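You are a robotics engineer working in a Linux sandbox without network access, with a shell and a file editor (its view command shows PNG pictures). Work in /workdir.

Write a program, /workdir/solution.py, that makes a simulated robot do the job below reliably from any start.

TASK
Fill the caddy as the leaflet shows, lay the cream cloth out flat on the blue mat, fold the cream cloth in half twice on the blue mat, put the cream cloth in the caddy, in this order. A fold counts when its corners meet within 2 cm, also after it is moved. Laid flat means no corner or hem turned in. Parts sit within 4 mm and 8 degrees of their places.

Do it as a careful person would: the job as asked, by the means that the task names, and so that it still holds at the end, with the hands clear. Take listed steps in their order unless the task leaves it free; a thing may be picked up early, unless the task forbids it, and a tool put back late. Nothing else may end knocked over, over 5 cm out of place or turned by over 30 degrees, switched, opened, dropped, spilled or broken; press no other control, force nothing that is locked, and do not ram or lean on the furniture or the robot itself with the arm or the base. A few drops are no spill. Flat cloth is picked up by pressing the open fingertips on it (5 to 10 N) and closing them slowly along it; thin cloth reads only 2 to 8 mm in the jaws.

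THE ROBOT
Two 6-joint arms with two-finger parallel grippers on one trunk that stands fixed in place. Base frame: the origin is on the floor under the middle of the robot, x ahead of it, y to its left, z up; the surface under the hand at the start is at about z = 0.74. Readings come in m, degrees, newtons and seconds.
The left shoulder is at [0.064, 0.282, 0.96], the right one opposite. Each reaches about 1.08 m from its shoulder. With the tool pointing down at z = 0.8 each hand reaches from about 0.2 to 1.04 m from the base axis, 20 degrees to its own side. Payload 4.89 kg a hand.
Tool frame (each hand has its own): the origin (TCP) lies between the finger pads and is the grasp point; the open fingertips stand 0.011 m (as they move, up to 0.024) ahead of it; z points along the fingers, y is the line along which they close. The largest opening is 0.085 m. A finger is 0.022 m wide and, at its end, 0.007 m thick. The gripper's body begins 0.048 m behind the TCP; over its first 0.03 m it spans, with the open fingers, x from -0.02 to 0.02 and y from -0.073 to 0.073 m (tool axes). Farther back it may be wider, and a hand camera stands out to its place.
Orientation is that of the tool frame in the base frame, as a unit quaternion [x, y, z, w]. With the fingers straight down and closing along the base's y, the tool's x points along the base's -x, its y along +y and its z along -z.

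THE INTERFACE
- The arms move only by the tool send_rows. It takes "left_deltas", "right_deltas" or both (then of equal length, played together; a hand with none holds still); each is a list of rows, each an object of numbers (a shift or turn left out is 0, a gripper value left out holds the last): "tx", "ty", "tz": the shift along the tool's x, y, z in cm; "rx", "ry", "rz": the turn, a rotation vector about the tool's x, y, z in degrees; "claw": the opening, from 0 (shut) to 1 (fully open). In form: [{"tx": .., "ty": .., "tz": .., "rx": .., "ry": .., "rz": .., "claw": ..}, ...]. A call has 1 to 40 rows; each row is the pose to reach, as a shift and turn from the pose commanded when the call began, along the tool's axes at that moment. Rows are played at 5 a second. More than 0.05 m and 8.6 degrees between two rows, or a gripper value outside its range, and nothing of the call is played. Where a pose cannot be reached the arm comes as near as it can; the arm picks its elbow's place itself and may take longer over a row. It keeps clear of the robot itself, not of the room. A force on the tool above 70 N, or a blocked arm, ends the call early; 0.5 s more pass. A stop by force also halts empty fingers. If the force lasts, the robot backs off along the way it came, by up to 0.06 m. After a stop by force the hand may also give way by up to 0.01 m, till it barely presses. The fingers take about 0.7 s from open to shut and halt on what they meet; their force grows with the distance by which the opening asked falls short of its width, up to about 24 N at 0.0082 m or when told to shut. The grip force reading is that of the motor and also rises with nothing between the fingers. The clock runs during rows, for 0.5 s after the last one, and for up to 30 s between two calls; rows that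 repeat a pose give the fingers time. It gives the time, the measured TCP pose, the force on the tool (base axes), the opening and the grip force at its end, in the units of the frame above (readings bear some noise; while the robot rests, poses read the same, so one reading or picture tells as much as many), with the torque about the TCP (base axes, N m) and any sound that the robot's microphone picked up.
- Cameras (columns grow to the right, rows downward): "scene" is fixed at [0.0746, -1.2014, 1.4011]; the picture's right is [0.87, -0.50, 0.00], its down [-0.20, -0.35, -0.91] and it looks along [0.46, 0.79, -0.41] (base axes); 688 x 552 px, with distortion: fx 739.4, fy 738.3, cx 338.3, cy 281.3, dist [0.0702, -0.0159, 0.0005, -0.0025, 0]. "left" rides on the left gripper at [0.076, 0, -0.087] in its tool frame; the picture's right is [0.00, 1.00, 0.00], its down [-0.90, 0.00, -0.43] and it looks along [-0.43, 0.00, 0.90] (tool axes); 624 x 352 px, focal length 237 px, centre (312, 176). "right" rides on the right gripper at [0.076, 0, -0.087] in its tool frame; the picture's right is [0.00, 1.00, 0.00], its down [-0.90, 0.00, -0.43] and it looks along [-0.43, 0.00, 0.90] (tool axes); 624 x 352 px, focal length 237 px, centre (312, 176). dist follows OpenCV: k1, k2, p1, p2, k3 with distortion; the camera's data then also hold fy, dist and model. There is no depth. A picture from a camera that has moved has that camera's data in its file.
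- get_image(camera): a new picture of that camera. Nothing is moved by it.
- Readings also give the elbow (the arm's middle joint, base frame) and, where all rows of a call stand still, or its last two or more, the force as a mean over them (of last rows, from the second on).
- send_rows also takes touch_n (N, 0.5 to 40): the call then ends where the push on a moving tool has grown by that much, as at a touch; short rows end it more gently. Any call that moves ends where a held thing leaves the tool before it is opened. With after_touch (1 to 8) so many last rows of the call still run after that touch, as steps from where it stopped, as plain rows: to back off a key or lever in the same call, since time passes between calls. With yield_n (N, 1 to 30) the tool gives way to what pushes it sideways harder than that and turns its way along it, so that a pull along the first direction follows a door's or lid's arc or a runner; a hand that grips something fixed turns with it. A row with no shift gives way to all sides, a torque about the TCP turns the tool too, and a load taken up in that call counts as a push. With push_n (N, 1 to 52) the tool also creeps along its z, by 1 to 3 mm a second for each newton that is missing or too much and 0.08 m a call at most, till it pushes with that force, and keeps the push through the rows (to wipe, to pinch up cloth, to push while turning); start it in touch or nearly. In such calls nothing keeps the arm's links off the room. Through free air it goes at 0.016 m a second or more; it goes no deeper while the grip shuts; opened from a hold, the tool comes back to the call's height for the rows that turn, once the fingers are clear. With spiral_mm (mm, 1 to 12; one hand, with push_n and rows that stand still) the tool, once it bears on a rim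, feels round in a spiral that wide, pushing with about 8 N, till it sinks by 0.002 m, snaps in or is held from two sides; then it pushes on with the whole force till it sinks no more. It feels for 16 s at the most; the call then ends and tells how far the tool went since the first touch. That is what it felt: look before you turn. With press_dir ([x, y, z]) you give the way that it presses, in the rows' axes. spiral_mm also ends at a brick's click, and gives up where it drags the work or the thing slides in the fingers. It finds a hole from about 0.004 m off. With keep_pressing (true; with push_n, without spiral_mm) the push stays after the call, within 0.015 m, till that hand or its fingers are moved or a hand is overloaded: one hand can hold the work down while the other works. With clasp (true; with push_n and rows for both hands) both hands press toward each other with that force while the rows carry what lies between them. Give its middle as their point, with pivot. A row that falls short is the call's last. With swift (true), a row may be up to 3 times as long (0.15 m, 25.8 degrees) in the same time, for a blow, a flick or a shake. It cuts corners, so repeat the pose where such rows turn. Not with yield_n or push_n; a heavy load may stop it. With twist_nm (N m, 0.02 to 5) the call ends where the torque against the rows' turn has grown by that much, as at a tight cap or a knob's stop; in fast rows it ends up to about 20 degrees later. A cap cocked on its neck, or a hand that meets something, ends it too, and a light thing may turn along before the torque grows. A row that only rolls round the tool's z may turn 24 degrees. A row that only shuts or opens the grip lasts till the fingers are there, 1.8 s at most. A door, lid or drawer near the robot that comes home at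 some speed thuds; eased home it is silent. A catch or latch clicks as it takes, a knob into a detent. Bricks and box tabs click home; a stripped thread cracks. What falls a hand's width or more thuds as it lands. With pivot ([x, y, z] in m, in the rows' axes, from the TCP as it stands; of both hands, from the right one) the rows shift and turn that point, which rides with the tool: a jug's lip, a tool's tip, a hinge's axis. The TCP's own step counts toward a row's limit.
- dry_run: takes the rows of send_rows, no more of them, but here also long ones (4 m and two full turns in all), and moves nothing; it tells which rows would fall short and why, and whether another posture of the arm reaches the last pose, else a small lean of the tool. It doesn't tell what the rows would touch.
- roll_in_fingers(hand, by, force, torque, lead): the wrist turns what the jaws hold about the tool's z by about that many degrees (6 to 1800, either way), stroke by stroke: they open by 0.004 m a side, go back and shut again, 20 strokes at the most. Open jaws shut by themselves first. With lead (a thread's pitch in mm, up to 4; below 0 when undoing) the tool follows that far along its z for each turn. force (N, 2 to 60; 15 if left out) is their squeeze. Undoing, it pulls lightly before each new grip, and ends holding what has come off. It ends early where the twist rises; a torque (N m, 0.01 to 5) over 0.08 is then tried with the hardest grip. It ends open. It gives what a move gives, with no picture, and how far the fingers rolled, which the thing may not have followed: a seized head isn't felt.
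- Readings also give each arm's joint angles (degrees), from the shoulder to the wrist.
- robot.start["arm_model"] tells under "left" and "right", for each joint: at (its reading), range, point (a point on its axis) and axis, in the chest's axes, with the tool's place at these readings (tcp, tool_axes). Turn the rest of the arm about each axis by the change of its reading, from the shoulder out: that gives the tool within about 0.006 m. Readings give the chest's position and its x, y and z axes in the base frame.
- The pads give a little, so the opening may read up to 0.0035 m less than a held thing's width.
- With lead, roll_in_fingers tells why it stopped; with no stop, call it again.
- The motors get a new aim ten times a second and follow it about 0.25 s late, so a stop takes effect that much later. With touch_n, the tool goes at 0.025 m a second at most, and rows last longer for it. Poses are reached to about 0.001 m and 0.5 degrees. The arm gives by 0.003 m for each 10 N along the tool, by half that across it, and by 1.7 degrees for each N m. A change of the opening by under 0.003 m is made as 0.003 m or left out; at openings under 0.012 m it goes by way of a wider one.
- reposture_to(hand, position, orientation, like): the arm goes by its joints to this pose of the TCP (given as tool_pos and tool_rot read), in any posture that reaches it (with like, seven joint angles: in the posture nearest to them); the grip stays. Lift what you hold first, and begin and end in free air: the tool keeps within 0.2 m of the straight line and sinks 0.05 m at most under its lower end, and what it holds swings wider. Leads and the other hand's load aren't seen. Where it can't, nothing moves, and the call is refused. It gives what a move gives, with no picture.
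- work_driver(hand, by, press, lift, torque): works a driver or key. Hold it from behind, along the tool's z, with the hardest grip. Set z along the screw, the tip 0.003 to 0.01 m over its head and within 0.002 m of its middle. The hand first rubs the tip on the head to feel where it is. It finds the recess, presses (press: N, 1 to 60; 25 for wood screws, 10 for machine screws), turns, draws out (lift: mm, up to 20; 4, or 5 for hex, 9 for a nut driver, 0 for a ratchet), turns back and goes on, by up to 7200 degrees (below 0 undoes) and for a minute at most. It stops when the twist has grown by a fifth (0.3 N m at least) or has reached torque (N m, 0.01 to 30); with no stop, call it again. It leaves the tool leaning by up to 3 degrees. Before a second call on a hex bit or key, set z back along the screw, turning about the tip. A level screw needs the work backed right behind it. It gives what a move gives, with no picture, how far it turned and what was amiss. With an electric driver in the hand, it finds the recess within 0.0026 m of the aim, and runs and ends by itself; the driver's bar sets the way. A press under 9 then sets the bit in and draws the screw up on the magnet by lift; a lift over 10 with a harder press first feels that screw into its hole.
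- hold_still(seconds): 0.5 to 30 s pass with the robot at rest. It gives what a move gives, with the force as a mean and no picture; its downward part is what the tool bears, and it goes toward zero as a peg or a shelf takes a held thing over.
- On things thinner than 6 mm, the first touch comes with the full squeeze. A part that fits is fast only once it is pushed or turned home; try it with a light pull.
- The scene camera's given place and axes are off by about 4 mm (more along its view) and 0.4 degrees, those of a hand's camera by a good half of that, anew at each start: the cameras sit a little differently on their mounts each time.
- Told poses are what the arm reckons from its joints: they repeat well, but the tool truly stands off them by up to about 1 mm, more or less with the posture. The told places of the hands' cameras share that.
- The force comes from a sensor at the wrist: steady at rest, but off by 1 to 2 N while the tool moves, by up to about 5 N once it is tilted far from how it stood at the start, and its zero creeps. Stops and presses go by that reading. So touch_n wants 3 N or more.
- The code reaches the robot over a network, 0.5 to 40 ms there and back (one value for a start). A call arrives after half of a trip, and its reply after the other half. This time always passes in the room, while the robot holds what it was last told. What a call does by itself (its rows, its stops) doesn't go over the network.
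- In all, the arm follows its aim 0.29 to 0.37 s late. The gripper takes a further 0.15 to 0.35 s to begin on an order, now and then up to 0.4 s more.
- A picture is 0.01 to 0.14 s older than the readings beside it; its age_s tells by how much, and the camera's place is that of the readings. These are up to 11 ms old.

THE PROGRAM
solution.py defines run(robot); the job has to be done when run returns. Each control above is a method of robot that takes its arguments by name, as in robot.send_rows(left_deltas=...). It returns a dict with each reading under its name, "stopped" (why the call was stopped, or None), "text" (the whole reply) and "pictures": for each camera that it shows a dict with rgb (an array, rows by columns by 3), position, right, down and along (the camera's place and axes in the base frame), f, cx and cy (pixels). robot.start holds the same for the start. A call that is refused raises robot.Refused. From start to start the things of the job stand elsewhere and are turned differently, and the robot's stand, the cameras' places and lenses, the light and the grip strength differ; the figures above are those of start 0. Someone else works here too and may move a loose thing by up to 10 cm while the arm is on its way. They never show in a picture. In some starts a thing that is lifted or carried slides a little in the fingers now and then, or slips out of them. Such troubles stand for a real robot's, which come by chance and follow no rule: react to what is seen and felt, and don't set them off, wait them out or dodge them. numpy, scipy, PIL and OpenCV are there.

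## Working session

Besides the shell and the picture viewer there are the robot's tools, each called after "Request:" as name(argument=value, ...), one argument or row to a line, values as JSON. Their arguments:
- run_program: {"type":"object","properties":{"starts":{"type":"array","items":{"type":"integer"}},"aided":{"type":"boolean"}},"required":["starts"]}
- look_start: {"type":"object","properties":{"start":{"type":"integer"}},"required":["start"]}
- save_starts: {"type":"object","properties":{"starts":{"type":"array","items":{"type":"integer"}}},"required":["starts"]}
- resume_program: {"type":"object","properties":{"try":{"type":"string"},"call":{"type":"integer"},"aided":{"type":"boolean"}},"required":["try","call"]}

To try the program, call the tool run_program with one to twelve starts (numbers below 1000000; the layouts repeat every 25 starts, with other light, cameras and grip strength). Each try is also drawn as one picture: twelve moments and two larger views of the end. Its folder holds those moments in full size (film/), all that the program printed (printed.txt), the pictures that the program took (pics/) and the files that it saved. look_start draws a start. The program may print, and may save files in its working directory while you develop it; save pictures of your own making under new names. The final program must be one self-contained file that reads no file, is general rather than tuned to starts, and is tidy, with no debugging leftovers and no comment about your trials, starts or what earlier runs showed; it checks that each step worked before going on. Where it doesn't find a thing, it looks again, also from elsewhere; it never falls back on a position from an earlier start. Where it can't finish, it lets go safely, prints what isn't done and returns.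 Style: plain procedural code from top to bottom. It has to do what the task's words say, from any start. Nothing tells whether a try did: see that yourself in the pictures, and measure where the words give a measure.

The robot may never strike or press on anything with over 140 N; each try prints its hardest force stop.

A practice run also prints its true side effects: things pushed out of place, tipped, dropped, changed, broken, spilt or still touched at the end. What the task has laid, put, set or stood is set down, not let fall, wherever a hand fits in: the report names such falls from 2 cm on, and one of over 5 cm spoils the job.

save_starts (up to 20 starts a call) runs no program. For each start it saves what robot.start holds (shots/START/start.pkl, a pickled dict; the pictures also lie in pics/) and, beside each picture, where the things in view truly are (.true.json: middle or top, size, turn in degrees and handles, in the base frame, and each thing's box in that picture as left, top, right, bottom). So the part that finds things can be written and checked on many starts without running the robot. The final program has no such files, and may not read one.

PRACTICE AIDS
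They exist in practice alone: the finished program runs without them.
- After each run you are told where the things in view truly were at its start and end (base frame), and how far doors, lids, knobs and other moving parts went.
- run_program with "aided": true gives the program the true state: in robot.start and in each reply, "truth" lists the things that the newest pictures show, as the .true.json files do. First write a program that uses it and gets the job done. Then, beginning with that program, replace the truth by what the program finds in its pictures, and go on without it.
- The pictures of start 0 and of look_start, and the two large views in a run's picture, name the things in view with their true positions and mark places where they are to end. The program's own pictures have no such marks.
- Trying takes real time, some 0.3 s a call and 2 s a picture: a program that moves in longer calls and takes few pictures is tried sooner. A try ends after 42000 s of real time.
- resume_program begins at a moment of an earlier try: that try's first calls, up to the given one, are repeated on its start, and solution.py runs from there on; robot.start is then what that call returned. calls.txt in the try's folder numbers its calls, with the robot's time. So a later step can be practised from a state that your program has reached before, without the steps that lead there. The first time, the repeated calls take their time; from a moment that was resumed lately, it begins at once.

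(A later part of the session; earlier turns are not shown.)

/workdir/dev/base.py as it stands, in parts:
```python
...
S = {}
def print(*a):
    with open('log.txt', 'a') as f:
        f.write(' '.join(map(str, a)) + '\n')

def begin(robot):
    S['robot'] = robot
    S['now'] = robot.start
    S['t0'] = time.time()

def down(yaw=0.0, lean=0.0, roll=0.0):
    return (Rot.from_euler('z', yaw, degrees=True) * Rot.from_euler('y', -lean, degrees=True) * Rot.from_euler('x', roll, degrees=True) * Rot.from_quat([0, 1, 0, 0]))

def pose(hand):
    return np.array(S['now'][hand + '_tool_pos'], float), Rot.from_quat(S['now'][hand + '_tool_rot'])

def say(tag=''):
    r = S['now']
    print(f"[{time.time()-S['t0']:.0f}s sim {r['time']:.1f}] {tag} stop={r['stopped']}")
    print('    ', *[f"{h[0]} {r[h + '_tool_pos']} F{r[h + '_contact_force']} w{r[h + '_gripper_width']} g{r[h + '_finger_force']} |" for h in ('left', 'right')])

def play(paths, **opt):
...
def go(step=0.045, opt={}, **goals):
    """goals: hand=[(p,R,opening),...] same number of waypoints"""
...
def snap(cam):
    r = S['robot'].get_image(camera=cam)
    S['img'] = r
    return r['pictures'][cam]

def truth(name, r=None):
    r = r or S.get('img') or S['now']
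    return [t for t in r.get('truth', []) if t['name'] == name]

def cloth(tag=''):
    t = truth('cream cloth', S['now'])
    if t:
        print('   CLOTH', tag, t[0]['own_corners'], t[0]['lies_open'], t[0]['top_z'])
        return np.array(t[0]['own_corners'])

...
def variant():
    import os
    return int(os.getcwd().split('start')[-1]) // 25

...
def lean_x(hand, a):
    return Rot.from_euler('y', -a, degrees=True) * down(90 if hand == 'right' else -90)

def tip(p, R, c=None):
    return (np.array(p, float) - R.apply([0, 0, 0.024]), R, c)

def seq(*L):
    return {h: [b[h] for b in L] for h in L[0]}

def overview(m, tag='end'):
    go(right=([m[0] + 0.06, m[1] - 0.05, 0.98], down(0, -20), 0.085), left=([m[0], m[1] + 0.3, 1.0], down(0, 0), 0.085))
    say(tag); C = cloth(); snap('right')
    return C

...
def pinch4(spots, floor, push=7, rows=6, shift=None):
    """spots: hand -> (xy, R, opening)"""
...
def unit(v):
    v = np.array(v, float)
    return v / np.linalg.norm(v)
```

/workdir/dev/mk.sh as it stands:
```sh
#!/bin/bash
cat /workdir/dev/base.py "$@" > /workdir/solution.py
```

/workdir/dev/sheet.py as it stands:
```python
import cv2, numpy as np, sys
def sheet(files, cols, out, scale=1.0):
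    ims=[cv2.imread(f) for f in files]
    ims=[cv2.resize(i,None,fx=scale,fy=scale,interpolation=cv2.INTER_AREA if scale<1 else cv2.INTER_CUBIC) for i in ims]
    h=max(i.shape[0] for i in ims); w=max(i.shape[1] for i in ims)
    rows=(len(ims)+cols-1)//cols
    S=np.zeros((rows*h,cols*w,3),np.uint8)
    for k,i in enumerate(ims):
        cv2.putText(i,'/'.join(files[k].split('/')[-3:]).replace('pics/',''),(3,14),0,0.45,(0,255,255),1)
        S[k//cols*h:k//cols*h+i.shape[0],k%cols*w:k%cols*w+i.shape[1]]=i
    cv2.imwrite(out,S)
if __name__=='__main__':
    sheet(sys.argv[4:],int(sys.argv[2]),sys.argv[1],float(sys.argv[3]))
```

```bash
cd /workdir; cat >> dev/base.py <<'EOF'

def rot2(a):
    a = np.radians(a)
    return np.array([[np.cos(a), -np.sin(a)], [np.sin(a), np.cos(a)]])

def slide(hand, p, yaw, q, yaw2, floor=0.745, push=6, step=0.012, w=0.07):
    go(**{hand: [tip([*p[:2], floor + 0.05], down(yaw), w), tip([*p[:2], floor + 0.008], down(yaw), w)]})
    z = pose(hand)[0][2]
    n = int(np.ceil(np.linalg.norm(np.subtract(q[:2], p[:2])) / step))
    P = [(*pose(hand), w)] * 4 + [(np.array([*(np.array(p[:2]) + np.subtract(q[:2], p[:2]) * (i + 1) / n), z]), down(yaw + (yaw2 - yaw) * (i + 1) / n), w) for i in range(n)]
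    play({hand: P}, push_n=push)
    say('slid')
    go(**{hand: (pose(hand)[0] + [0, 0, 0.04], None)})

def cpose(C):
    c = C[:, :2].mean(0)
    e = unit(C[3][:2] - C[2][:2])
    return e, np.array([e[1], -e[0]]), np.degrees(np.arctan2(-e[0], e[1]))
EOF
cat > dev/e10.py <<'EOF'

def run(robot):
    begin(robot)
    C = cloth()
    m = np.array(truth('blue mat', robot.start)[0]['top'])
    H = (('right', -1), ('left', 1))
    e, n, yaw = cpose(C)
    p = (C[2][:2] + C[3][:2]) / 2 - 0.025 * n
    go(left=([*p, 0.92], down(yaw)), right=([0.5, m[1] - 0.15, 0.98], down(0)))
    slide('left', p, yaw, [m[0] + 0.141 - 0.025, p[1]], 0, floor=0.741)
    snap('left'); C = cloth()
    e, n, yaw = cpose(C)
    p = (C[2][:2] + C[1][:2]) / 2 + 0.03 * e
    go(left=([*p, 0.85], down(yaw - 90)))
    q = np.array([m[0], p[1] - 0.13])
    slide('left', p, yaw - 90, q, -90)
    C = cloth()
    e, n, yaw = cpose(C)
    p = (C[2][:2] + C[1][:2]) / 2 + 0.03 * e
    go(left=([0.6, 0.45, 0.95], down(0)))
    go(right=([*p, 0.85], down(yaw + 90)))
    slide('right', p, yaw + 90, [m[0], m[1] - 0.14], 90)
    C = overview(m, 'flat')
    # fold 1
    a, b = (C[1][:2] + C[2][:2]) / 2, (C[0][:2] + C[3][:2]) / 2
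    e = unit(b - a); yaw = np.degrees(np.arctan2(-e[0], e[1]))
    a, b = a + 0.04 * e, b - 0.04 * e
    Ra, Rb = down(yaw + 90), down(yaw - 90)
    go(right=([*a, 0.86], Ra), left=([*b, 0.86], Rb))
    pinch4(dict(right=(a, Ra, 0.034), left=(b, Rb, 0.034)), 0.745, 7, 3)
    d = np.linalg.norm(a - b) / 2 - 0.001
    def both(x, z, c=0, y=m[1], lean=0): return {h: tip([x, y + s * d, z], lean_x(h, lean), c) for h, s in H}
    L = 0.141 - 0.017
    x0 = m[0] - 0.07
    go(**seq(dict(right=tip([*a, 0.76 + L], Ra, 0), left=tip([*b, 0.76 + L], Rb, 0)), both(x0 - 0.03, 0.76 + L)), step=0.02)
    say('hang'); cloth(); snap('scene')
    go(**seq(both(x0 - 0.01, 0.745 + L), both(x0 + L - 0.03, 0.79, lean=-20), both(x0 + L + 0.005, 0.756, lean=-40)), step=0.012)
    say('laid'); cloth(); snap('scene')
    x = x0 + L + 0.005
    go(**seq(*[both(x, 0.756, 0.015, lean=-40)] * 4, both(x + 0.04, 0.77, 0.015, lean=-40), both(x + 0.04, 0.82, 0.015, lean=-20)), step=0.015)
    C = overview(m, 'fold1')
    # fold 2
    c = C[:, :2].mean(0) + [0.07, 0]
    go(right=([*c, 0.86], down(0)))
    pinch4(dict(right=(c, down(0), 0.04)), 0.747, 7, 3)
    L = 0.17 - 0.02
    y0 = m[1] + 0.085
    def one(y, z, c_=0, roll=0, x=c[0]): return tip([x, y, z], down(0, 0, roll), c_)
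    go(right=[one(c[1], 0.76 + L), one(y0 + 0.03, 0.76 + L)], step=0.02)
    say('hang'); cloth(); snap('scene')
    go(right=[one(y0 + 0.01, 0.745 + L), one(y0 - L + 0.03, 0.79, 0, 20), one(y0 - L - 0.005, 0.758, 0, 40)], step=0.012)
    say('laid'); cloth(); snap('scene')
    y = y0 - L - 0.005
    go(right=[one(y, 0.758, 0.02, 40)] * 4 + [one(y - 0.04, 0.77, 0.02, 40), one(y - 0.04, 0.83, 0.02, 20)], step=0.015)
    C = overview(m, 'fold2')
EOF
dev/mk.sh dev/e10.py
```

```text
(no output)
```

Request:
run_program(
  starts=[6,7,12,19,10],
  aided=true,
)

```text
start 6: the program ran to its end; ended at 72 s after 37 calls; force stops 1, the hardest at 94 N; side effects: none; picture: runs/012_start6/film.png
truly, at the start (base frame, m): blue starch bottle middle [1.03, 0.228, 0.803], turned 91.0 degrees; yellow stain stick middle [0.815, 0.379, 0.786], turned 153.0 degrees; round clothes brush middle [0.958, 0.242, 0.793], turned 84.0 degrees; green lint roll middle [0.954, 0.357, 0.79], turned 74.0 degrees; orange stopper middle [0.817, 0.234, 0.752], turned -113.0 degrees; cream cloth middle [0.666, 0.322, 0.739], its own corners [[0.543, 0.481, 0.688], [0.544, 0.143, 0.73], [0.819, 0.182, 0.742], [0.781, 0.501, 0.741]], 93% lying open; blue mat top [0.775, -0.055, 0.744], turned -90.0 degrees; caddy top [0.723, -0.425, 0.744], turned -90.0 degrees; caddy middle [0.76, -0.425, 0.772], turned -90.0 degrees
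truly, at the end (base frame, m): blue starch bottle middle [1.03, 0.228, 0.803], turned 91.0 degrees; yellow stain stick middle [0.913, 0.381, 0.786], turned 170.0 degrees; round clothes brush middle [0.958, 0.242, 0.793], turned 84.0 degrees; green lint roll middle [0.954, 0.357, 0.79], turned 74.0 degrees; orange stopper middle [0.842, 0.225, 0.752], turned -144.0 degrees; cream cloth middle [0.755, 0.331, 0.743], its own corners [[0.602, 0.497, 0.741], [0.628, 0.156, 0.741], [0.867, 0.199, 0.76], [0.884, 0.503, 0.741]], 95% lying open; blue mat top [0.775, -0.055, 0.744], turned -90.0 degrees; caddy top [0.723, -0.425, 0.744], turned -90.0 degrees; leaflet middle [1.134, -0.143, 0.873], turned -92.0 degrees; caddy middle [0.76, -0.425, 0.772], turned -90.0 degrees

start 7: the program ran to its end; ended at 97 s after 36 calls; force stops 0; side effects: none; picture: runs/012_start7/film.png
truly, at the start (base frame, m): blue starch bottle middle [0.774, 0.258, 0.803], turned -73.0 degrees; yellow stain stick middle [0.764, 0.402, 0.786], turned -116.0 degrees; round clothes brush middle [0.853, 0.402, 0.793], turned 63.0 degrees; green lint roll middle [0.734, 0.169, 0.79], turned -22.0 degrees; orange stopper middle [0.87, 0.218, 0.752], turned -172.0 degrees; cream cloth middle [0.564, 0.284, 0.738], its own corners [[0.443, 0.468, 0.712], [0.446, 0.127, 0.695], [0.69, 0.106, 0.741], [0.705, 0.447, 0.741]], 95% lying open; blue mat top [0.675, -0.105, 0.744], turned -90.0 degrees; caddy top [0.623, -0.475, 0.744], turned -90.0 degrees; caddy middle [0.66, -0.475, 0.772], turned -90.0 degrees; leaflet middle [1.021, -0.072, 0.873], turned -91.0 degrees
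truly, at the end (base frame, m): blue starch bottle middle [0.857, 0.281, 0.761], turned -95.0 degrees; yellow stain stick middle [0.764, 0.402, 0.786], turned -116.0 degrees; round clothes brush middle [0.853, 0.402, 0.793], turned 63.0 degrees; green lint roll middle [0.734, 0.169, 0.79], turned -21.0 degrees; orange stopper middle [0.888, 0.144, 0.752], turned -172.0 degrees; cream cloth middle [0.684, -0.084, 0.753], its own corners [[0.578, -0.069, 0.745], [0.663, -0.081, 0.745], [0.638, -0.131, 0.745], [0.708, 0.031, 0.749]], 28% lying open; blue mat top [0.675, -0.105, 0.744], turned -90.0 degrees; caddy top [0.623, -0.475, 0.744], turned -90.0 degrees; leaflet middle [1.021, -0.072, 0.873], turned -91.0 degrees; caddy middle [0.66, -0.475, 0.772], turned -90.0 degrees

start 12: the program ran to its end; ended at 87 s after 36 calls; force stops 1, the hardest at 96 N; side effects: none; picture: runs/012_start12/film.png
truly, at the start (base frame, m): blue starch bottle middle [0.741, 0.278, 0.803], turned -4.0 degrees; yellow stain stick middle [0.724, 0.197, 0.786], turned -21.0 degrees; round clothes brush middle [0.916, 0.401, 0.793], turned -78.0 degrees; green lint roll middle [0.827, 0.376, 0.79], turned -71.0 degrees; cream cloth middle [0.569, 0.336, 0.741], its own corners [[0.445, 0.515, 0.716], [0.442, 0.177, 0.707], [0.702, 0.164, 0.741], [0.695, 0.502, 0.741]], 94% lying open; blue mat top [0.675, -0.055, 0.744], turned -90.0 degrees; caddy top [0.623, -0.425, 0.744], turned -90.0 degrees
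truly, at the end (base frame, m): blue starch bottle middle [0.825, 0.281, 0.803], turned 7.0 degrees; yellow stain stick middle [0.729, 0.198, 0.786], turned -27.0 degrees; round clothes brush middle [0.916, 0.401, 0.793], turned -78.0 degrees; green lint roll middle [0.829, 0.376, 0.79], turned -71.0 degrees; orange stopper middle [0.618, 0.423, 0.752], turned -22.0 degrees; cream cloth middle [0.711, -0.043, 0.758], its own corners [[0.599, 0.009, 0.745], [0.666, 0.009, 0.752], [0.738, -0.026, 0.745], [0.679, 0.038, 0.745]], 30% lying open; blue mat top [0.675, -0.055, 0.744], turned -90.0 degrees; caddy top [0.623, -0.425, 0.744], turned -90.0 degrees; leaflet middle [1.009, -0.211, 0.873], turned -101.0 degrees; caddy middle [0.66, -0.425, 0.772], turned -90.0 degrees

start 19: the program ran to its end; ended at 96 s after 36 calls; force stops 0; side effects: none; picture: runs/012_start19/film.png
truly, at the start (base frame, m): blue starch bottle middle [0.736, 0.338, 0.803], turned -90.0 degrees; yellow stain stick middle [0.876, 0.411, 0.786], turned -161.0 degrees; round clothes brush middle [0.854, 0.477, 0.793], turned -178.0 degrees; green lint roll middle [0.921, 0.26, 0.79], turned 116.0 degrees; orange stopper middle [0.846, 0.32, 0.752], turned -107.0 degrees; cream cloth middle [0.581, 0.38, 0.74], its own corners [[0.441, 0.552, 0.717], [0.444, 0.213, 0.737], [0.723, 0.219, 0.741], [0.71, 0.551, 0.741]], 100% lying open; blue mat top [0.675, -0.005, 0.744], turned -90.0 degrees; caddy top [0.623, -0.375, 0.744], turned -90.0 degrees; caddy middle [0.66, -0.375, 0.772], turned -90.0 degrees
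truly, at the end (base frame, m): blue starch bottle middle [0.825, 0.331, 0.803], turned -98.0 degrees; yellow stain stick middle [0.876, 0.411, 0.786], turned -161.0 degrees; round clothes brush middle [0.854, 0.477, 0.793], turned -178.0 degrees; green lint roll middle [0.921, 0.26, 0.79], turned 116.0 degrees; orange stopper middle [0.865, 0.315, 0.752], turned -116.0 degrees; cream cloth middle [0.702, 0.013, 0.755], its own corners [[0.607, 0.092, 0.745], [0.649, 0.058, 0.744], [0.699, -0.01, 0.745], [0.679, 0.08, 0.745]], 28% lying open; blue mat top [0.675, -0.005, 0.744], turned -90.0 degrees; caddy top [0.623, -0.375, 0.744], turned -90.0 degrees; leaflet middle [1.027, -0.041, 0.873], turned -98.0 degrees; caddy middle [0.66, -0.375, 0.772], turned -90.0 degrees

start 10: the program ran to its end; ended at 88 s after 36 calls; force stops 0; side effects: none; picture: runs/012_start10/film.png
truly, at the start (base frame, m): blue starch bottle middle [0.935, 0.313, 0.803], turned -83.0 degrees; yellow stain stick middle [0.968, 0.056, 0.786], turned -118.0 degrees; round clothes brush middle [0.963, 0.16, 0.793], turned -173.0 degrees; green lint roll middle [0.853, 0.287, 0.79], turned 57.0 degrees; orange stopper middle [0.831, 0.209, 0.752], turned -70.0 degrees; cream cloth middle [0.591, 0.257, 0.741], its own corners [[0.437, 0.417, 0.719], [0.464, 0.079, 0.741], [0.745, 0.101, 0.746], [0.709, 0.44, 0.741]], 100% lying open; blue mat top [0.675, -0.105, 0.744], turned -90.0 degrees; caddy top [0.623, -0.475, 0.744], turned -90.0 degrees; caddy middle [0.66, -0.475, 0.772], turned -90.0 degrees
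truly, at the end (base frame, m): blue starch bottle middle [0.935, 0.313, 0.803], turned -83.0 degrees; yellow stain stick middle [0.968, 0.056, 0.786], turned -118.0 degrees; round clothes brush middle [0.963, 0.16, 0.793], turned -173.0 degrees; green lint roll middle [0.853, 0.287, 0.79], turned 57.0 degrees; orange stopper middle [0.831, 0.209, 0.752], turned -70.0 degrees; cream cloth middle [0.698, -0.092, 0.758], its own corners [[0.607, -0.045, 0.745], [0.651, -0.099, 0.745], [0.7, -0.139, 0.745], [0.702, 0.015, 0.745]], 25% lying open; blue mat top [0.675, -0.105, 0.744], turned -90.0 degrees; caddy top [0.623, -0.475, 0.744], turned -90.0 degrees; leaflet middle [1.0, -0.237, 0.873], turned -109.0 degrees; caddy middle [0.66, -0.475, 0.772], turned -90.0 degrees
```

```bash
cd /workdir; for s in 10 19; do echo == $s; cat runs/012_start$s/log.txt | cut -c1-170; done; for s in 7 12; do echo == $s; grep -A1 -E "CLOTH|closed" runs/012_start$s/log.txt | grep -v '^--' | grep -v slid| head -12| cut -c1-170; done; python3 dev/sheet.py view/a.png 4 0.7 $(for s in 10 19 7 12; do ls runs/012_start$s/pics/*left.png | tail -1;  ls runs/012_start$s/pics/*right.png | tail -3; done)
```

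```text
== 10
   CLOTH  [[0.437, 0.417, 0.719], [0.464, 0.079, 0.741], [0.745, 0.101, 0.746], [0.709, 0.44, 0.741]] 1.0 0.746
[8s sim 7.7] slid stop=None
     l [0.7918, 0.2678, 0.7571] F[-2.3, -1.2, 5.9] w0.0708 g1.7 | r [0.5, -0.2548, 0.9798] F[0.1, 0.0, 0.3] w0.0852 g0.1 |
   CLOTH  [[0.494, 0.431, 0.741], [0.514, 0.093, 0.745], [0.796, 0.101, 0.746], [0.776, 0.441, 0.741]] 1.0 0.747
[20s sim 16.3] slid stop=None
     l [0.6758, -0.0023, 0.7612] F[-1.2, 3.1, 7.1] w0.0708 g1.7 | r [0.5, -0.2548, 0.9798] F[0.3, -0.3, 0.2] w0.0852 g0.0 |
   CLOTH  [[0.522, 0.339, 0.741], [0.531, -0.002, 0.745], [0.813, -0.003, 0.745], [0.804, 0.338, 0.741]] 1.0 0.746
[43s sim 31.6] slid stop=None
     l [0.6008, 0.45, 0.9488] F[-0.4, -0.7, 0.8] w0.0704 g0.2 | r [0.6768, -0.2441, 0.7614] F[0.2, 2.3, 6.2] w0.0708 g1.3 |
[47s sim 35.6] flat stop=None
     l [0.674, 0.1951, 0.9997] F[-0.3, 0.1, -1.0] w0.0852 g0.0 | r [0.7353, -0.1543, 0.9799] F[0.3, 0.1, 1.0] w0.0852 g0.1 |
   CLOTH  [[0.536, 0.101, 0.745], [0.535, -0.24, 0.745], [0.817, -0.249, 0.745], [0.816, 0.093, 0.745]] 1.0 0.746
[92s sim 49.2] closed stop=None
     l [0.6771, 0.056, 0.7694] F[0.1, -1.8, 5.8] w0.002 g4.7 | r [0.6762, -0.2042, 0.7695] F[-1.7, -0.8, 6.9] w0.002 g4.2 |
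['time: 49.2']
[108s sim 52.5] hang stop=None
     l [0.5744, 0.0248, 0.9043] F[-0.4, -0.5, 0.8] w0.002 g5.6 | r [0.5751, -0.2356, 0.9049] F[0.6, -0.1, -0.2] w0.002 g3.8 |
   CLOTH  [[0.572, 0.075, 0.772], [0.572, -0.265, 0.753], [0.572, -0.278, 0.753], [0.602, 0.058, 0.767]] 0.11 0.893
[131s sim 56.9] laid stop=None
     l [0.7372, 0.0246, 0.7867] F[-0.1, -0.8, -2.0] w0.002 g5.6 | r [0.7403, -0.233, 0.781] F[0.0, 0.1, 1.1] w0.002 g3.9 |
   CLOTH  [[0.614, 0.074, 0.756], [0.602, -0.266, 0.746], [0.601, -0.276, 0.745], [0.62, 0.056, 0.744]] 0.51 0.775
[143s sim 61.6] fold1 stop=None
     l [0.6751, 0.196, 0.9996] F[0.2, -0.2, -0.1] w0.0852 g0.1 | r [0.7351, -0.1539, 0.9801] F[0.2, 0.0, 0.6] w0.0852 g0.1 |
   CLOTH  [[0.615, 0.074, 0.757], [0.602, -0.267, 0.746], [0.602, -0.276, 0.745], [0.62, 0.056, 0.744]] 0.53 0.765
[197s sim 74.0] closed stop=None
     l [0.6755, 0.1959, 0.9998] F[0.3, -0.2, 0.7] w0.0852 g0.1 | r [0.6809, -0.1036, 0.7699] F[1.9, -1.0, 6.3] w0.004 g5.2 |
['time: 74.0']
[211s sim 77.7] hang stop=None
     l [0.6756, 0.196, 0.9997] F[0.4, -0.4, 0.2] w0.0852 g0.1 | r [0.6792, 0.0101, 0.9308] F[-0.4, -0.5, -0.1] w0.0016 g31.7 |
   CLOTH  [[0.594, 0.015, 0.753], [0.646, -0.059, 0.766], [0.697, -0.138, 0.745], [0.703, 0.019, 0.745]] 0.18 0.921
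[232s sim 82.8] laid stop=None
     l [0.6757, 0.1958, 0.9997] F[-0.1, -0.7, 0.0] w0.0852 g0.1 | r [0.6804, -0.1907, 0.776] F[1.4, 0.8, 0.3] w0.0016 g32.0 |
   CLOTH  [[0.607, -0.045, 0.745], [0.651, -0.099, 0.745], [0.7, -0.139, 0.744], [0.702, 0.015, 0.745]] 0.25 0.785
[240s sim 87.7] fold2 stop=None
     l [0.6748, 0.1955, 0.9998] F[0.0, -1.4, 0.2] w0.0852 g0.0 | r [0.7339, -0.1545, 0.9797] F[0.1, -0.8, 0.8] w0.0852 g0.1 |
   CLOTH  [[0.607, -0.045, 0.745], [0.651, -0.099, 0.745], [0.7, -0.139, 0.745], [0.702, 0.015, 0.745]] 0.25 0.782
== 19
   CLOTH  [[0.441, 0.552, 0.717], [0.444, 0.213, 0.737], [0.723, 0.219, 0.741], [0.71, 0.551, 0.741]] 1.0 0.748
[10s sim 7.7] slid stop=None
     l [0.7919, 0.3842, 0.7573] F[-1.6, -0.6, 6.2] w0.0708 g1.8 | r [0.4996, -0.155, 0.9794] F[-0.8, 0.0, -0.3] w0.0852 g0.1 |
   CLOTH  [[0.501, 0.563, 0.741], [0.5, 0.225, 0.741], [0.78, 0.216, 0.741], [0.78, 0.553, 0.741]] 1.0 0.743
[19s sim 17.8] slid stop=None
     l [0.6757, 0.122, 0.76] F[-0.9, 5.7, 6.7] w0.0708 g1.7 | r [0.4996, -0.1549, 0.9794] F[-0.3, 0.6, -0.2] w0.0852 g0.1 |
   CLOTH  [[0.501, 0.563, 0.741], [0.5, 0.225, 0.741], [0.78, 0.216, 0.741], [0.78, 0.553, 0.741]] 1.0 0.743
[32s sim 35.3] slid stop=None
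     l [0.5998, 0.4505, 0.95] F[-0.2, -0.5, 0.2] w0.0705 g0.1 | r [0.6752, -0.1433, 0.7602] F[-1.2, 6.4, 7.0] w0.0708 g1.8 |
[35s sim 39.3] flat stop=None
     l [0.6755, 0.2948, 0.9994] F[-0.4, -0.1, 0.1] w0.0852 g0.0 | r [0.7344, -0.055, 0.9799] F[-0.4, -0.8, 0.0] w0.0852 g0.1 |
   CLOTH  [[0.501, 0.563, 0.741], [0.5, 0.225, 0.741], [0.78, 0.216, 0.741], [0.78, 0.553, 0.741]] 1.0 0.743
[94s sim 57.6] closed stop=None
     l [0.641, 0.5179, 0.7651] F[0.1, 0.9, 6.4] w0.0021 g13.7 | r [0.6401, 0.2607, 0.766] F[-1.5, -0.9, 7.4] w0.0015 g40.5 |
['time: 57.6']
[118s sim 64.1] hang stop=None
     l [0.5735, 0.123, 0.9061] F[-0.3, 0.0, 0.2] w0.0021 g13.8 | r [0.5757, -0.1319, 0.906] F[-0.7, 0.3, 0.4] w0.0015 g40.0 |
   CLOTH  [[0.579, 0.176, 0.778], [0.572, -0.163, 0.754], [0.569, -0.177, 0.757], [0.593, 0.13, 0.762]] 0.15 0.894
[141s sim 69.1] laid stop=None
     l [0.7499, 0.1232, 0.7746] F[-2.2, -0.3, 0.6] w0.0021 g12.9 | r [0.7496, -0.133, 0.7746] F[-1.1, -1.3, -0.1] w0.0015 g40.0 |
   CLOTH  [[0.624, 0.172, 0.745], [0.609, -0.166, 0.745], [0.611, -0.178, 0.749], [0.673, 0.123, 0.745]] 0.51 0.77
[152s sim 74.2] fold1 stop=None
     l [0.6743, 0.2945, 1.0011] F[-0.1, -0.7, -0.5] w0.0849 g0.1 | r [0.7378, -0.0544, 0.9807] F[-0.8, -1.2, -0.7] w0.0852 g0.0 |
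   CLOTH  [[0.62, 0.172, 0.745], [0.609, -0.166, 0.745], [0.611, -0.178, 0.749], [0.673, 0.123, 0.745]] 0.52 0.768
[174s sim 81.9] closed stop=None
     l [0.6742, 0.2943, 1.0011] F[0.2, -0.3, -0.2] w0.0849 g0.1 | r [0.6987, -0.0122, 0.7699] F[-0.5, -1.5, 6.7] w0.0015 g39.5 |
['time: 81.9']
[187s sim 85.8] hang stop=None
     l [0.6743, 0.2944, 1.001] F[0.2, -0.3, -0.3] w0.0849 g0.1 | r [0.698, 0.1086, 0.9316] F[-1.2, -0.3, -0.1] w0.0015 g39.8 |
   CLOTH  [[0.616, 0.098, 0.745], [0.647, 0.066, 0.759], [0.707, -0.006, 0.746], [0.677, 0.08, 0.745]] 0.16 0.918
[207s sim 91.0] laid stop=None
     l [0.6744, 0.2943, 1.001] F[0.1, -0.3, -0.4] w0.0849 g0.0 | r [0.6979, -0.09, 0.7769] F[-0.9, 0.8, 1.5] w0.0015 g39.0 |
   CLOTH  [[0.607, 0.092, 0.745], [0.649, 0.058, 0.744], [0.699, -0.01, 0.745], [0.679, 0.08, 0.745]] 0.28 0.801
[213s sim 95.8] fold2 stop=None
     l [0.6749, 0.2957, 1.0001] F[-0.2, -0.5, -0.1] w0.0849 g0.1 | r [0.7348, -0.0544, 0.9793] F[-0.9, -1.1, 0.5] w0.0849 g0.1 |
   CLOTH  [[0.607, 0.092, 0.745], [0.649, 0.058, 0.744], [0.699, -0.01, 0.745], [0.679, 0.08, 0.745]] 0.28 0.797
== 7
   CLOTH  [[0.443, 0.468, 0.712], [0.446, 0.127, 0.695], [0.69, 0.106, 0.741], [0.705, 0.447, 0.741]] 0.95 0.744
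   CLOTH  [[0.501, 0.458, 0.741], [0.503, 0.116, 0.741], [0.697, 0.144, 0.745], [0.77, 0.429, 0.747]] 0.91 0.785
   CLOTH  [[0.501, 0.458, 0.741], [0.503, 0.116, 0.741], [0.698, 0.142, 0.742], [0.77, 0.429, 0.747]] 0.92 0.782
   CLOTH  [[0.501, 0.458, 0.741], [0.503, 0.116, 0.741], [0.698, 0.142, 0.742], [0.77, 0.429, 0.747]] 0.92 0.782
[93s sim 53.4] closed stop=None
     l [0.6318, 0.4036, 0.7651] F[-1.4, -0.6, 7.1] w0.002 g9.0 | r [0.6052, 0.1689, 0.7652] F[-0.9, -0.6, 8.0] w0.0024 g10.9 |
   CLOTH  [[0.556, 0.051, 0.766], [0.567, -0.265, 0.791], [0.618, -0.268, 0.745], [0.555, 0.052, 0.748]] 0.19 0.899
[153s sim 65.3] laid stop=None
   CLOTH  [[0.614, 0.052, 0.747], [0.64, -0.264, 0.746], [0.617, -0.268, 0.745], [0.603, 0.064, 0.749]] 0.49 0.776
[166s sim 70.9] fold1 stop=None
   CLOTH  [[0.614, 0.051, 0.747], [0.64, -0.264, 0.746], [0.617, -0.268, 0.745], [0.602, 0.064, 0.749]] 0.52 0.766
[212s sim 83.2] closed stop=None
== 12
   CLOTH  [[0.445, 0.515, 0.716], [0.442, 0.177, 0.707], [0.702, 0.164, 0.741], [0.695, 0.502, 0.741]] 0.94 0.768
   CLOTH  [[0.513, 0.513, 0.741], [0.508, 0.174, 0.741], [0.715, 0.191, 0.746], [0.772, 0.503, 0.741]] 0.9 0.77
   CLOTH  [[0.51, 0.509, 0.741], [0.515, 0.167, 0.741], [0.713, 0.193, 0.76], [0.774, 0.501, 0.741]] 0.91 0.772
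   CLOTH  [[0.51, 0.509, 0.741], [0.515, 0.167, 0.741], [0.713, 0.193, 0.76], [0.774, 0.501, 0.741]] 0.91 0.772
[101s sim 50.1] closed stop=None
     l [0.6396, 0.4656, 0.765] F[-1.2, -1.2, 7.0] w0.002 g10.7 | r [0.6179, 0.2193, 0.7647] F[0.4, 0.9, 6.9] w0.002 g15.8 |
   CLOTH  [[0.582, 0.081, 0.767], [0.572, -0.223, 0.788], [0.618, -0.197, 0.745], [0.61, 0.094, 0.764]] 0.17 0.897
[156s sim 61.3] laid stop=None
   CLOTH  [[0.636, 0.112, 0.749], [0.643, -0.224, 0.745], [0.618, -0.201, 0.745], [0.656, 0.084, 0.745]] 0.51 0.775
[170s sim 66.0] fold1 stop=None
   CLOTH  [[0.634, 0.112, 0.748], [0.642, -0.225, 0.745], [0.618, -0.202, 0.745], [0.656, 0.084, 0.745]] 0.53 0.769
[191s sim 73.6] closed stop=None
```

View /workdir/view/a.png

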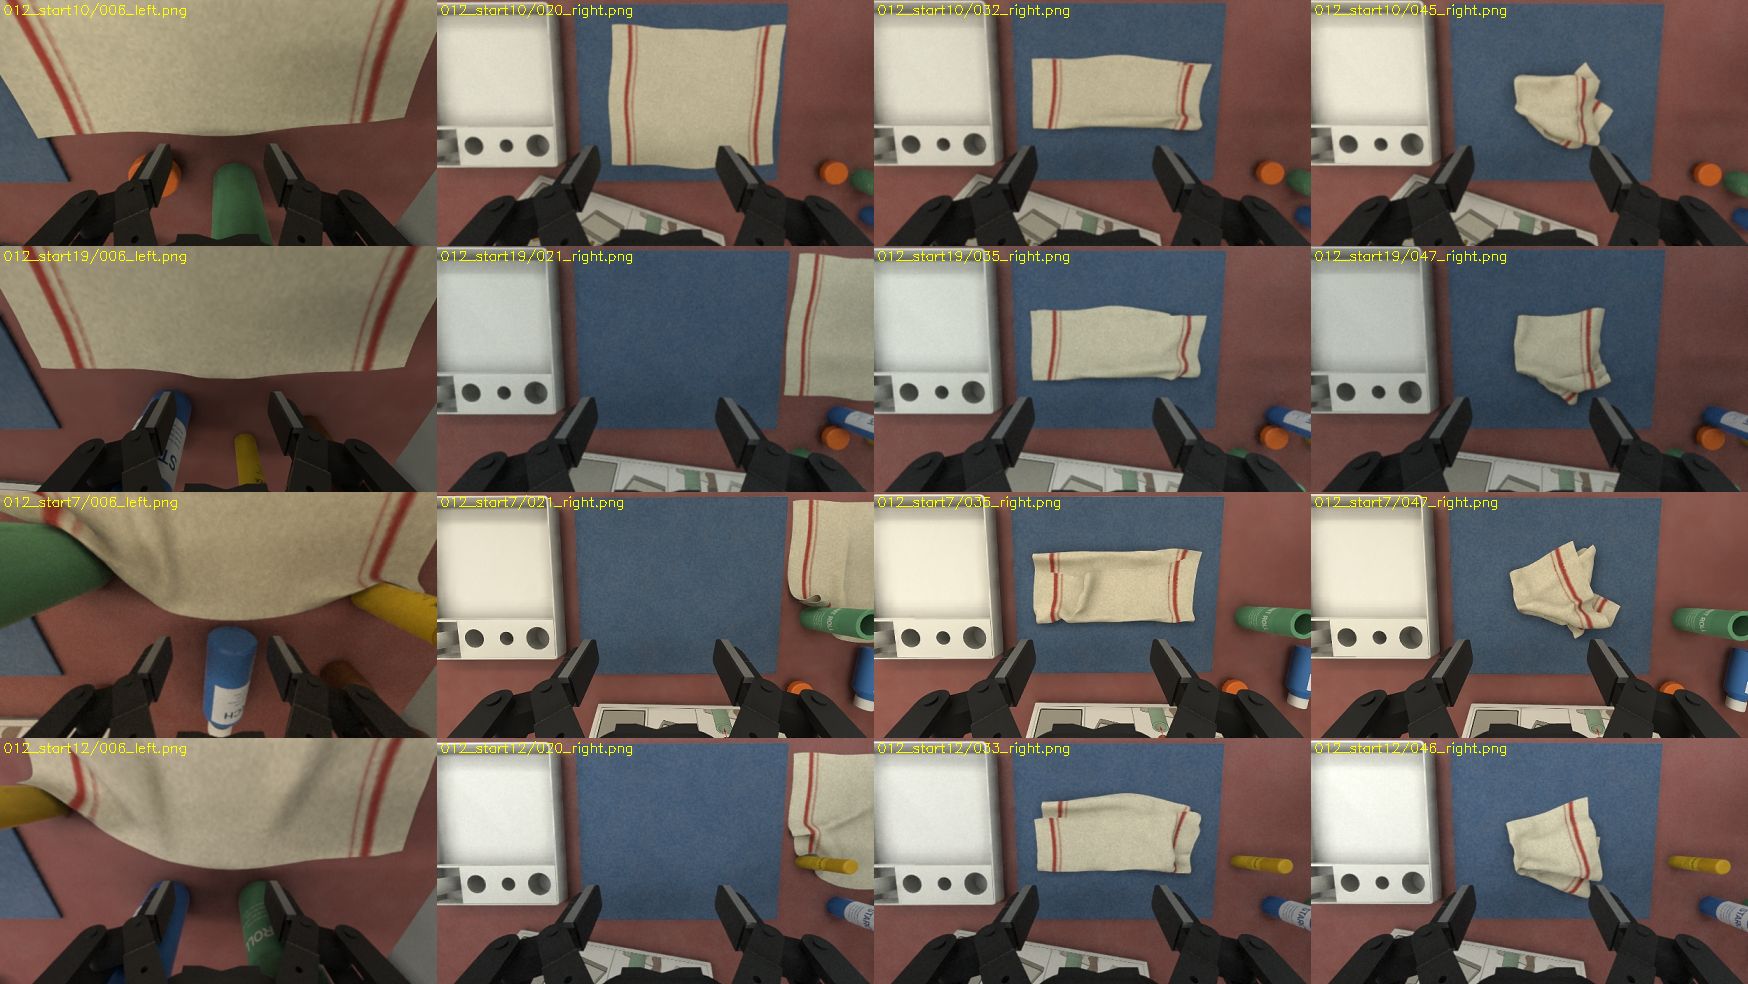

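```bash
cd /workdir
cat >> dev/base.py <<'EOF'

def ahead(w):
    return 0.024 - 0.013 * (w / 0.085) ** 2.6

def tipw(p, R, w):
    return (np.array(p, float) - R.apply([0, 0, ahead(w)]), R, w)

def press(spots, floor, push):
    """spots: hand -> (xy, R, w)"""
    go(**{h: [tipw([*p[:2], floor + 0.04], R, w), tipw([*p[:2], floor + 0.003], R, w)] for h, (p, R, w) in spots.items()})
    for _ in range(4):
        play({h: [(*pose(h), w)] * 3 for h, (p, R, w) in spots.items()}, push_n=push, **pdir(spots))
        if all(S['now'][h + '_contact_force'][2] > push * 0.5 for h in spots):
            break

def pdir(spots):
    h = list(spots)[0]
    if abs(spots[h][1].apply([0, 0, 1])[2]) > 0.999:
        return {}
    return dict(press_dir=[float(x) for x in spots[h][1].inv().apply([0, 0, -1])])

def slide(hand, p, yaw, q, yaw2, floor=0.745, push=6, step=0.012, w=0.07):
    press({hand: (p, down(yaw), w)}, floor, push)
    z = pose(hand)[0][2]
    n = int(np.ceil(np.linalg.norm(np.subtract(q[:2], p[:2])) / step))
    P = [(np.array([*(np.array(p[:2]) + np.subtract(q[:2], p[:2]) * (i + 1) / n), z]), down(yaw + (yaw2 - yaw) * (i + 1) / n), w) for i in range(n)]
    play({hand: P}, push_n=push)
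    say('slid')
    go(**{hand: (pose(hand)[0] + [0, 0, 0.04], None)})

def wg(tag):
    r = S['now']
    print('   ', tag, r['time'], *[f"{h[0]}: w{r[h + '_gripper_width']} g{r[h + '_finger_force']} z{r[h + '_tool_pos'][2]} Fz{r[h + '_contact_force'][2]}" for h in ('left', 'right')], r['stopped'] or '')

def pinch5(spots, floor, push=7, rows=1, again=True):
    press(spots, floor, push)
    P = {}
    for h, (p, R, w) in spots.items():
        q, R = pose(h)
        P[h] = [(q + R.apply([0.0004 * (i % 2 == 0), 0, 0]), R, w * (1 - (i + 1) / rows)) for i in range(rows)] + [(q, R, 0)] * 3
    play(P, push_n=push, **pdir(spots))
    wg('closed')
    if again and min(S['now'][h + '_finger_force'] for h in spots) < 20:
        play({h: [(*pose(h), 0.013 if S['now'][h + '_finger_force'] < 20 else 0)] + [(*pose(h), 0)] * 3 for h in spots})
        wg('again')
EOF
cat > dev/e11.py <<'EOF'

def flat(robot):
    C = cloth()
    m = np.array(truth('blue mat', robot.start)[0]['top'])
    e, n, yaw = cpose(C)
    p = (C[2][:2] + C[3][:2]) / 2 - 0.025 * n
    go(left=([*p, 0.92], down(yaw)), right=([0.5, m[1] - 0.15, 0.98], down(0)))
    slide('left', p, yaw, [m[0] + 0.141 - 0.025, p[1]], 0, floor=0.741)
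    C = cloth()
    e, n, yaw = cpose(C)
    p = (C[2][:2] + C[1][:2]) / 2 + 0.03 * e
    go(left=([0.6, 0.45, 0.95], down(-90)), right=([*p, 0.85], down(yaw + 90)))
    slide('right', p, yaw + 90, [m[0], m[1] - 0.14], 90, step=0.02)
    return m, cloth('flat')

def run(robot):
    begin(robot)
    H = (('right', -1), ('left', 1))
    v = variant()
    m, C = flat(robot)
    a, b = (C[1][:2] + C[2][:2]) / 2, (C[0][:2] + C[3][:2]) / 2
    e = unit(b - a); yaw = np.degrees(np.arctan2(-e[0], e[1]))
    ib, w, rows, push = [(0.018, 0.034, 1, 6), (0.018, 0.05, 1, 6), (0.018, 0.034, 4, 8), (0.025, 0.05, 4, 8), (0.025, 0.04, 1, 9), (0.014, 0.04, 8, 6)][v]
    a, b = a + ib * e, b - ib * e
    Ra, Rb = down(yaw + 90), down(yaw - 90)
    go(right=([*a, 0.86], Ra), left=([*b, 0.86], Rb))
    pinch5(dict(right=(a, Ra, w), left=(b, Rb, w)), 0.745, push, rows)
    d = np.linalg.norm(a - b) / 2
    def both(x, z, c=0, y=m[1], lean=0): return {h: tip([x, y + s * d, z], lean_x(h, lean), c) for h, s in H}
    L = 0.141 - w / 2
    x0 = m[0] - 0.07
    go(**seq(dict(right=tip([*a, 0.76 + L], Ra, 0), left=tip([*b, 0.76 + L], Rb, 0)), both(x0 - 0.03, 0.76 + L)), step=0.02)
    wg('hang'); cloth(); snap('scene')
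    go(**seq(both(x0 - 0.01, 0.745 + L), both(x0 + L - 0.03, 0.79, lean=-20), both(x0 + L + 0.005, 0.756, lean=-40)), step=0.012)
    x = x0 + L + 0.005
    go(**seq(*[both(x, 0.756, 0.015, lean=-40)] * 2, both(x + 0.04, 0.77, 0.015, lean=-40), both(x + 0.04, 0.82, 0.015, lean=-20)), step=0.015)
    C = overview(m, 'fold1')
    w, rows, push, xo = [(0.06, 1, 6, 0.02), (0.06, 8, 10, 0.02), (0.08, 4, 7, 0.02), (0.04, 8, 15, 0.02), (0.06, 4, 4, 0.05), (0.08, 12, 10, 0.05)][v]
    c = C[:, :2].mean(0) + [xo, 0]
    go(right=([*c, 0.86], down(0)))
    pinch5(dict(right=(c, down(0), w)), 0.747, push, rows)
    cloth(); snap('right')
    go(right=(pose('right')[0] + [0, 0, 0.05], None, 0), step=0.015)
    wg('lifted'); cloth(); snap('right'); snap('scene')
EOF
dev/mk.sh dev/e11.py
```

```text
(no output)
```

Request:
run_program(
  starts=[10,35,60,85,110,135],
  aided=true,
)

```text
start 10: the program ran to its end; ended at 63 s after 31 calls; force stops 1, the hardest at 91 N; side effects: pressing cloth is still touched; picture: runs/013_start10/film.png
truly, at the start (base frame, m): blue starch bottle middle [0.935, 0.313, 0.803], turned -83.0 degrees; yellow stain stick middle [0.968, 0.056, 0.786], turned -118.0 degrees; round clothes brush middle [0.963, 0.16, 0.793], turned -173.0 degrees; green lint roll middle [0.853, 0.287, 0.79], turned 57.0 degrees; orange stopper middle [0.831, 0.209, 0.752], turned -70.0 degrees; cream cloth middle [0.591, 0.257, 0.741], its own corners [[0.437, 0.417, 0.719], [0.464, 0.079, 0.741], [0.745, 0.101, 0.746], [0.709, 0.44, 0.741]], 100% lying open; blue mat top [0.675, -0.105, 0.744], turned -90.0 degrees; caddy top [0.623, -0.475, 0.744], turned -90.0 degrees; caddy middle [0.66, -0.475, 0.772], turned -90.0 degrees
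truly, at the end (base frame, m): blue starch bottle middle [0.935, 0.313, 0.803], turned -83.0 degrees; yellow stain stick middle [0.968, 0.056, 0.786], turned -118.0 degrees; green lint roll middle [0.853, 0.287, 0.79], turned 57.0 degrees; orange stopper middle [0.831, 0.209, 0.752], turned -70.0 degrees; cream cloth middle [0.664, -0.108, 0.755], its own corners [[0.562, 0.012, 0.745], [0.583, -0.222, 0.745], [0.611, -0.28, 0.745], [0.61, 0.061, 0.745]], 50% lying open; blue mat top [0.675, -0.105, 0.744], turned -90.0 degrees; caddy top [0.623, -0.475, 0.744], turned -90.0 degrees; caddy middle [0.66, -0.475, 0.772], turned -90.0 degrees; leaflet middle [1.0, -0.237, 0.873], turned -109.0 degrees

start 35: the program ran to its end; ended at 61 s after 31 calls; force stops 1, the hardest at 83 N; side effects: pressing cloth is still touched; picture: runs/013_start35/film.png
truly, at the start (base frame, m): blue starch bottle middle [0.935, 0.313, 0.803], turned -83.0 degrees; yellow stain stick middle [0.968, 0.056, 0.786], turned -118.0 degrees; round clothes brush middle [0.963, 0.159, 0.793], turned -173.0 degrees; green lint roll middle [0.853, 0.287, 0.79], turned 57.0 degrees; orange stopper middle [0.831, 0.208, 0.752], turned -70.0 degrees; cream cloth middle [0.591, 0.257, 0.741], its own corners [[0.437, 0.417, 0.719], [0.464, 0.078, 0.741], [0.745, 0.101, 0.746], [0.709, 0.44, 0.741]], 100% lying open; blue mat top [0.675, -0.105, 0.744], turned -90.0 degrees; caddy top [0.623, -0.475, 0.744], turned -90.0 degrees; caddy middle [0.66, -0.475, 0.772], turned -90.0 degrees; leaflet middle [1.0, -0.237, 0.873], turned -109.0 degrees
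truly, at the end (base frame, m): blue starch bottle middle [0.935, 0.313, 0.803], turned -83.0 degrees; yellow stain stick middle [0.968, 0.056, 0.786], turned -118.0 degrees; round clothes brush middle [0.963, 0.159, 0.793], turned -173.0 degrees; green lint roll middle [0.853, 0.287, 0.79], turned 57.0 degrees; orange stopper middle [0.831, 0.208, 0.752], turned -70.0 degrees; cream cloth middle [0.666, -0.096, 0.756], its own corners [[0.568, 0.031, 0.745], [0.57, -0.2, 0.745], [0.618, -0.27, 0.745], [0.625, 0.069, 0.745]], 49% lying open; blue mat top [0.675, -0.105, 0.744], turned -90.0 degrees; caddy top [0.623, -0.475, 0.744], turned -90.0 degrees; leaflet middle [1.0, -0.237, 0.873], turned -109.0 degrees; caddy middle [0.66, -0.475, 0.772], turned -90.0 degrees

start 60: the program ran to its end; ended at 56 s after 31 calls; force stops 1, the hardest at 82 N; side effects: pressing cloth is still touched; picture: runs/013_start60/film.png
truly, at the start (base frame, m): blue starch bottle middle [0.935, 0.313, 0.803], turned -83.0 degrees; yellow stain stick middle [0.968, 0.056, 0.786], turned -118.0 degrees; round clothes brush middle [0.963, 0.159, 0.793], turned -173.0 degrees; green lint roll middle [0.853, 0.287, 0.79], turned 57.0 degrees; orange stopper middle [0.831, 0.208, 0.752], turned -70.0 degrees; cream cloth middle [0.591, 0.257, 0.741], its own corners [[0.437, 0.417, 0.719], [0.464, 0.078, 0.741], [0.745, 0.101, 0.746], [0.709, 0.44, 0.741]], 100% lying open; blue mat top [0.675, -0.105, 0.744], turned -90.0 degrees; caddy top [0.623, -0.475, 0.744], turned -90.0 degrees
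truly, at the end (base frame, m): blue starch bottle middle [0.935, 0.313, 0.803], turned -83.0 degrees; yellow stain stick middle [0.968, 0.056, 0.786], turned -118.0 degrees; round clothes brush middle [0.963, 0.159, 0.793], turned -173.0 degrees; green lint roll middle [0.853, 0.287, 0.79], turned 57.0 degrees; orange stopper middle [0.831, 0.208, 0.752], turned -70.0 degrees; cream cloth middle [0.663, -0.108, 0.757], its own corners [[0.556, -0.008, 0.745], [0.569, -0.198, 0.745], [0.611, -0.279, 0.745], [0.612, 0.061, 0.745]], 50% lying open; blue mat top [0.675, -0.105, 0.744], turned -90.0 degrees; caddy top [0.623, -0.475, 0.744], turned -90.0 degrees; caddy middle [0.66, -0.475, 0.772], turned -90.0 degrees; leaflet middle [1.0, -0.237, 0.873], turned -109.0 degrees

start 85: the program ran to its end; ended at 73 s after 31 calls; force stops 1, the hardest at 83 N; side effects: pressing cloth is still touched; picture: runs/013_start85/film.png
truly, at the start (base frame, m): blue starch bottle middle [0.935, 0.313, 0.803], turned -83.0 degrees; yellow stain stick middle [0.968, 0.056, 0.786], turned -118.0 degrees; round clothes brush middle [0.963, 0.159, 0.793], turned -173.0 degrees; green lint roll middle [0.853, 0.287, 0.79], turned 57.0 degrees; orange stopper middle [0.831, 0.208, 0.752], turned -70.0 degrees; cream cloth middle [0.591, 0.257, 0.741], its own corners [[0.437, 0.417, 0.719], [0.464, 0.078, 0.741], [0.745, 0.101, 0.746], [0.709, 0.44, 0.741]], 100% lying open; blue mat top [0.675, -0.105, 0.744], turned -90.0 degrees; caddy top [0.623, -0.475, 0.744], turned -90.0 degrees
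truly, at the end (base frame, m): blue starch bottle middle [0.935, 0.313, 0.803], turned -83.0 degrees; yellow stain stick middle [0.968, 0.056, 0.786], turned -118.0 degrees; round clothes brush middle [0.963, 0.159, 0.793], turned -173.0 degrees; green lint roll middle [0.853, 0.287, 0.79], turned 57.0 degrees; orange stopper middle [0.831, 0.208, 0.752], turned -70.0 degrees; cream cloth middle [0.659, -0.112, 0.758], its own corners [[0.575, 0.03, 0.745], [0.592, -0.241, 0.745], [0.595, -0.259, 0.745], [0.591, 0.032, 0.745]], 43% lying open; caddy top [0.623, -0.475, 0.744], turned -90.0 degrees; caddy middle [0.66, -0.475, 0.772], turned -90.0 degrees; leaflet middle [1.0, -0.237, 0.873], turned -109.0 degrees

start 110: the program ran to its end; ended at 57 s after 30 calls; force stops 1, the hardest at 77 N; side effects: pressing cloth is still touched; picture: runs/013_start110/film.png
truly, at the start (base frame, m): blue starch bottle middle [0.935, 0.313, 0.803], turned -83.0 degrees; yellow stain stick middle [0.968, 0.056, 0.786], turned -118.0 degrees; round clothes brush middle [0.963, 0.159, 0.793], turned -173.0 degrees; green lint roll middle [0.853, 0.287, 0.79], turned 57.0 degrees; orange stopper middle [0.831, 0.208, 0.752], turned -70.0 degrees; cream cloth middle [0.591, 0.257, 0.741], its own corners [[0.437, 0.417, 0.719], [0.464, 0.078, 0.741], [0.745, 0.101, 0.746], [0.709, 0.44, 0.741]], 100% lying open; blue mat top [0.675, -0.105, 0.744], turned -90.0 degrees; caddy top [0.623, -0.475, 0.744], turned -90.0 degrees; caddy middle [0.66, -0.475, 0.772], turned -90.0 degrees; leaflet middle [1.0, -0.237, 0.873], turned -109.0 degrees
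truly, at the end (base frame, m): blue starch bottle middle [0.935, 0.313, 0.803], turned -83.0 degrees; yellow stain stick middle [0.968, 0.056, 0.786], turned -118.0 degrees; round clothes brush middle [0.963, 0.159, 0.793], turned -173.0 degrees; green lint roll middle [0.853, 0.287, 0.79], turned 57.0 degrees; orange stopper middle [0.831, 0.208, 0.752], turned -70.0 degrees; cream cloth middle [0.664, -0.111, 0.757], its own corners [[0.563, -0.003, 0.745], [0.596, -0.229, 0.745], [0.616, -0.283, 0.745], [0.609, 0.058, 0.745]], 46% lying open; blue mat top [0.675, -0.105, 0.744], turned -90.0 degrees; caddy top [0.623, -0.475, 0.744], turned -90.0 degrees; leaflet middle [1.0, -0.237, 0.873], turned -109.0 degrees; caddy middle [0.66, -0.475, 0.772], turned -90.0 degrees

start 135: the program ran to its end; ended at 60 s after 30 calls; force stops 1, the hardest at 139 N; side effects: pressing cloth is still touched; picture: runs/013_start135/film.png
truly, at the start (base frame, m): blue starch bottle middle [0.935, 0.313, 0.803], turned -83.0 degrees; yellow stain stick middle [0.968, 0.056, 0.786], turned -118.0 degrees; round clothes brush middle [0.963, 0.16, 0.793], turned -173.0 degrees; green lint roll middle [0.853, 0.287, 0.79], turned 57.0 degrees; orange stopper middle [0.831, 0.209, 0.752], turned -70.0 degrees; cream cloth middle [0.591, 0.257, 0.741], its own corners [[0.437, 0.417, 0.719], [0.464, 0.079, 0.741], [0.745, 0.101, 0.746], [0.709, 0.44, 0.741]], 100% lying open; blue mat top [0.675, -0.105, 0.744], turned -90.0 degrees; caddy top [0.623, -0.475, 0.744], turned -90.0 degrees; caddy middle [0.66, -0.475, 0.772], turned -90.0 degrees; leaflet middle [1.0, -0.237, 0.873], turned -109.0 degrees
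truly, at the end (base frame, m): blue starch bottle middle [0.935, 0.313, 0.803], turned -83.0 degrees; yellow stain stick middle [0.968, 0.056, 0.786], turned -118.0 degrees; round clothes brush middle [0.963, 0.16, 0.793], turned -173.0 degrees; green lint roll middle [0.853, 0.287, 0.79], turned 57.0 degrees; orange stopper middle [0.831, 0.209, 0.752], turned -70.0 degrees; cream cloth middle [0.661, -0.107, 0.759], its own corners [[0.567, -0.004, 0.745], [0.595, -0.215, 0.745], [0.609, -0.28, 0.745], [0.608, 0.061, 0.745]], 43% lying open; blue mat top [0.675, -0.105, 0.744], turned -90.0 degrees; caddy top [0.623, -0.475, 0.744], turned -90.0 degrees; leaflet middle [1.0, -0.237, 0.873], turned -109.0 degrees; caddy middle [0.66, -0.475, 0.772], turned -90.0 degrees
```

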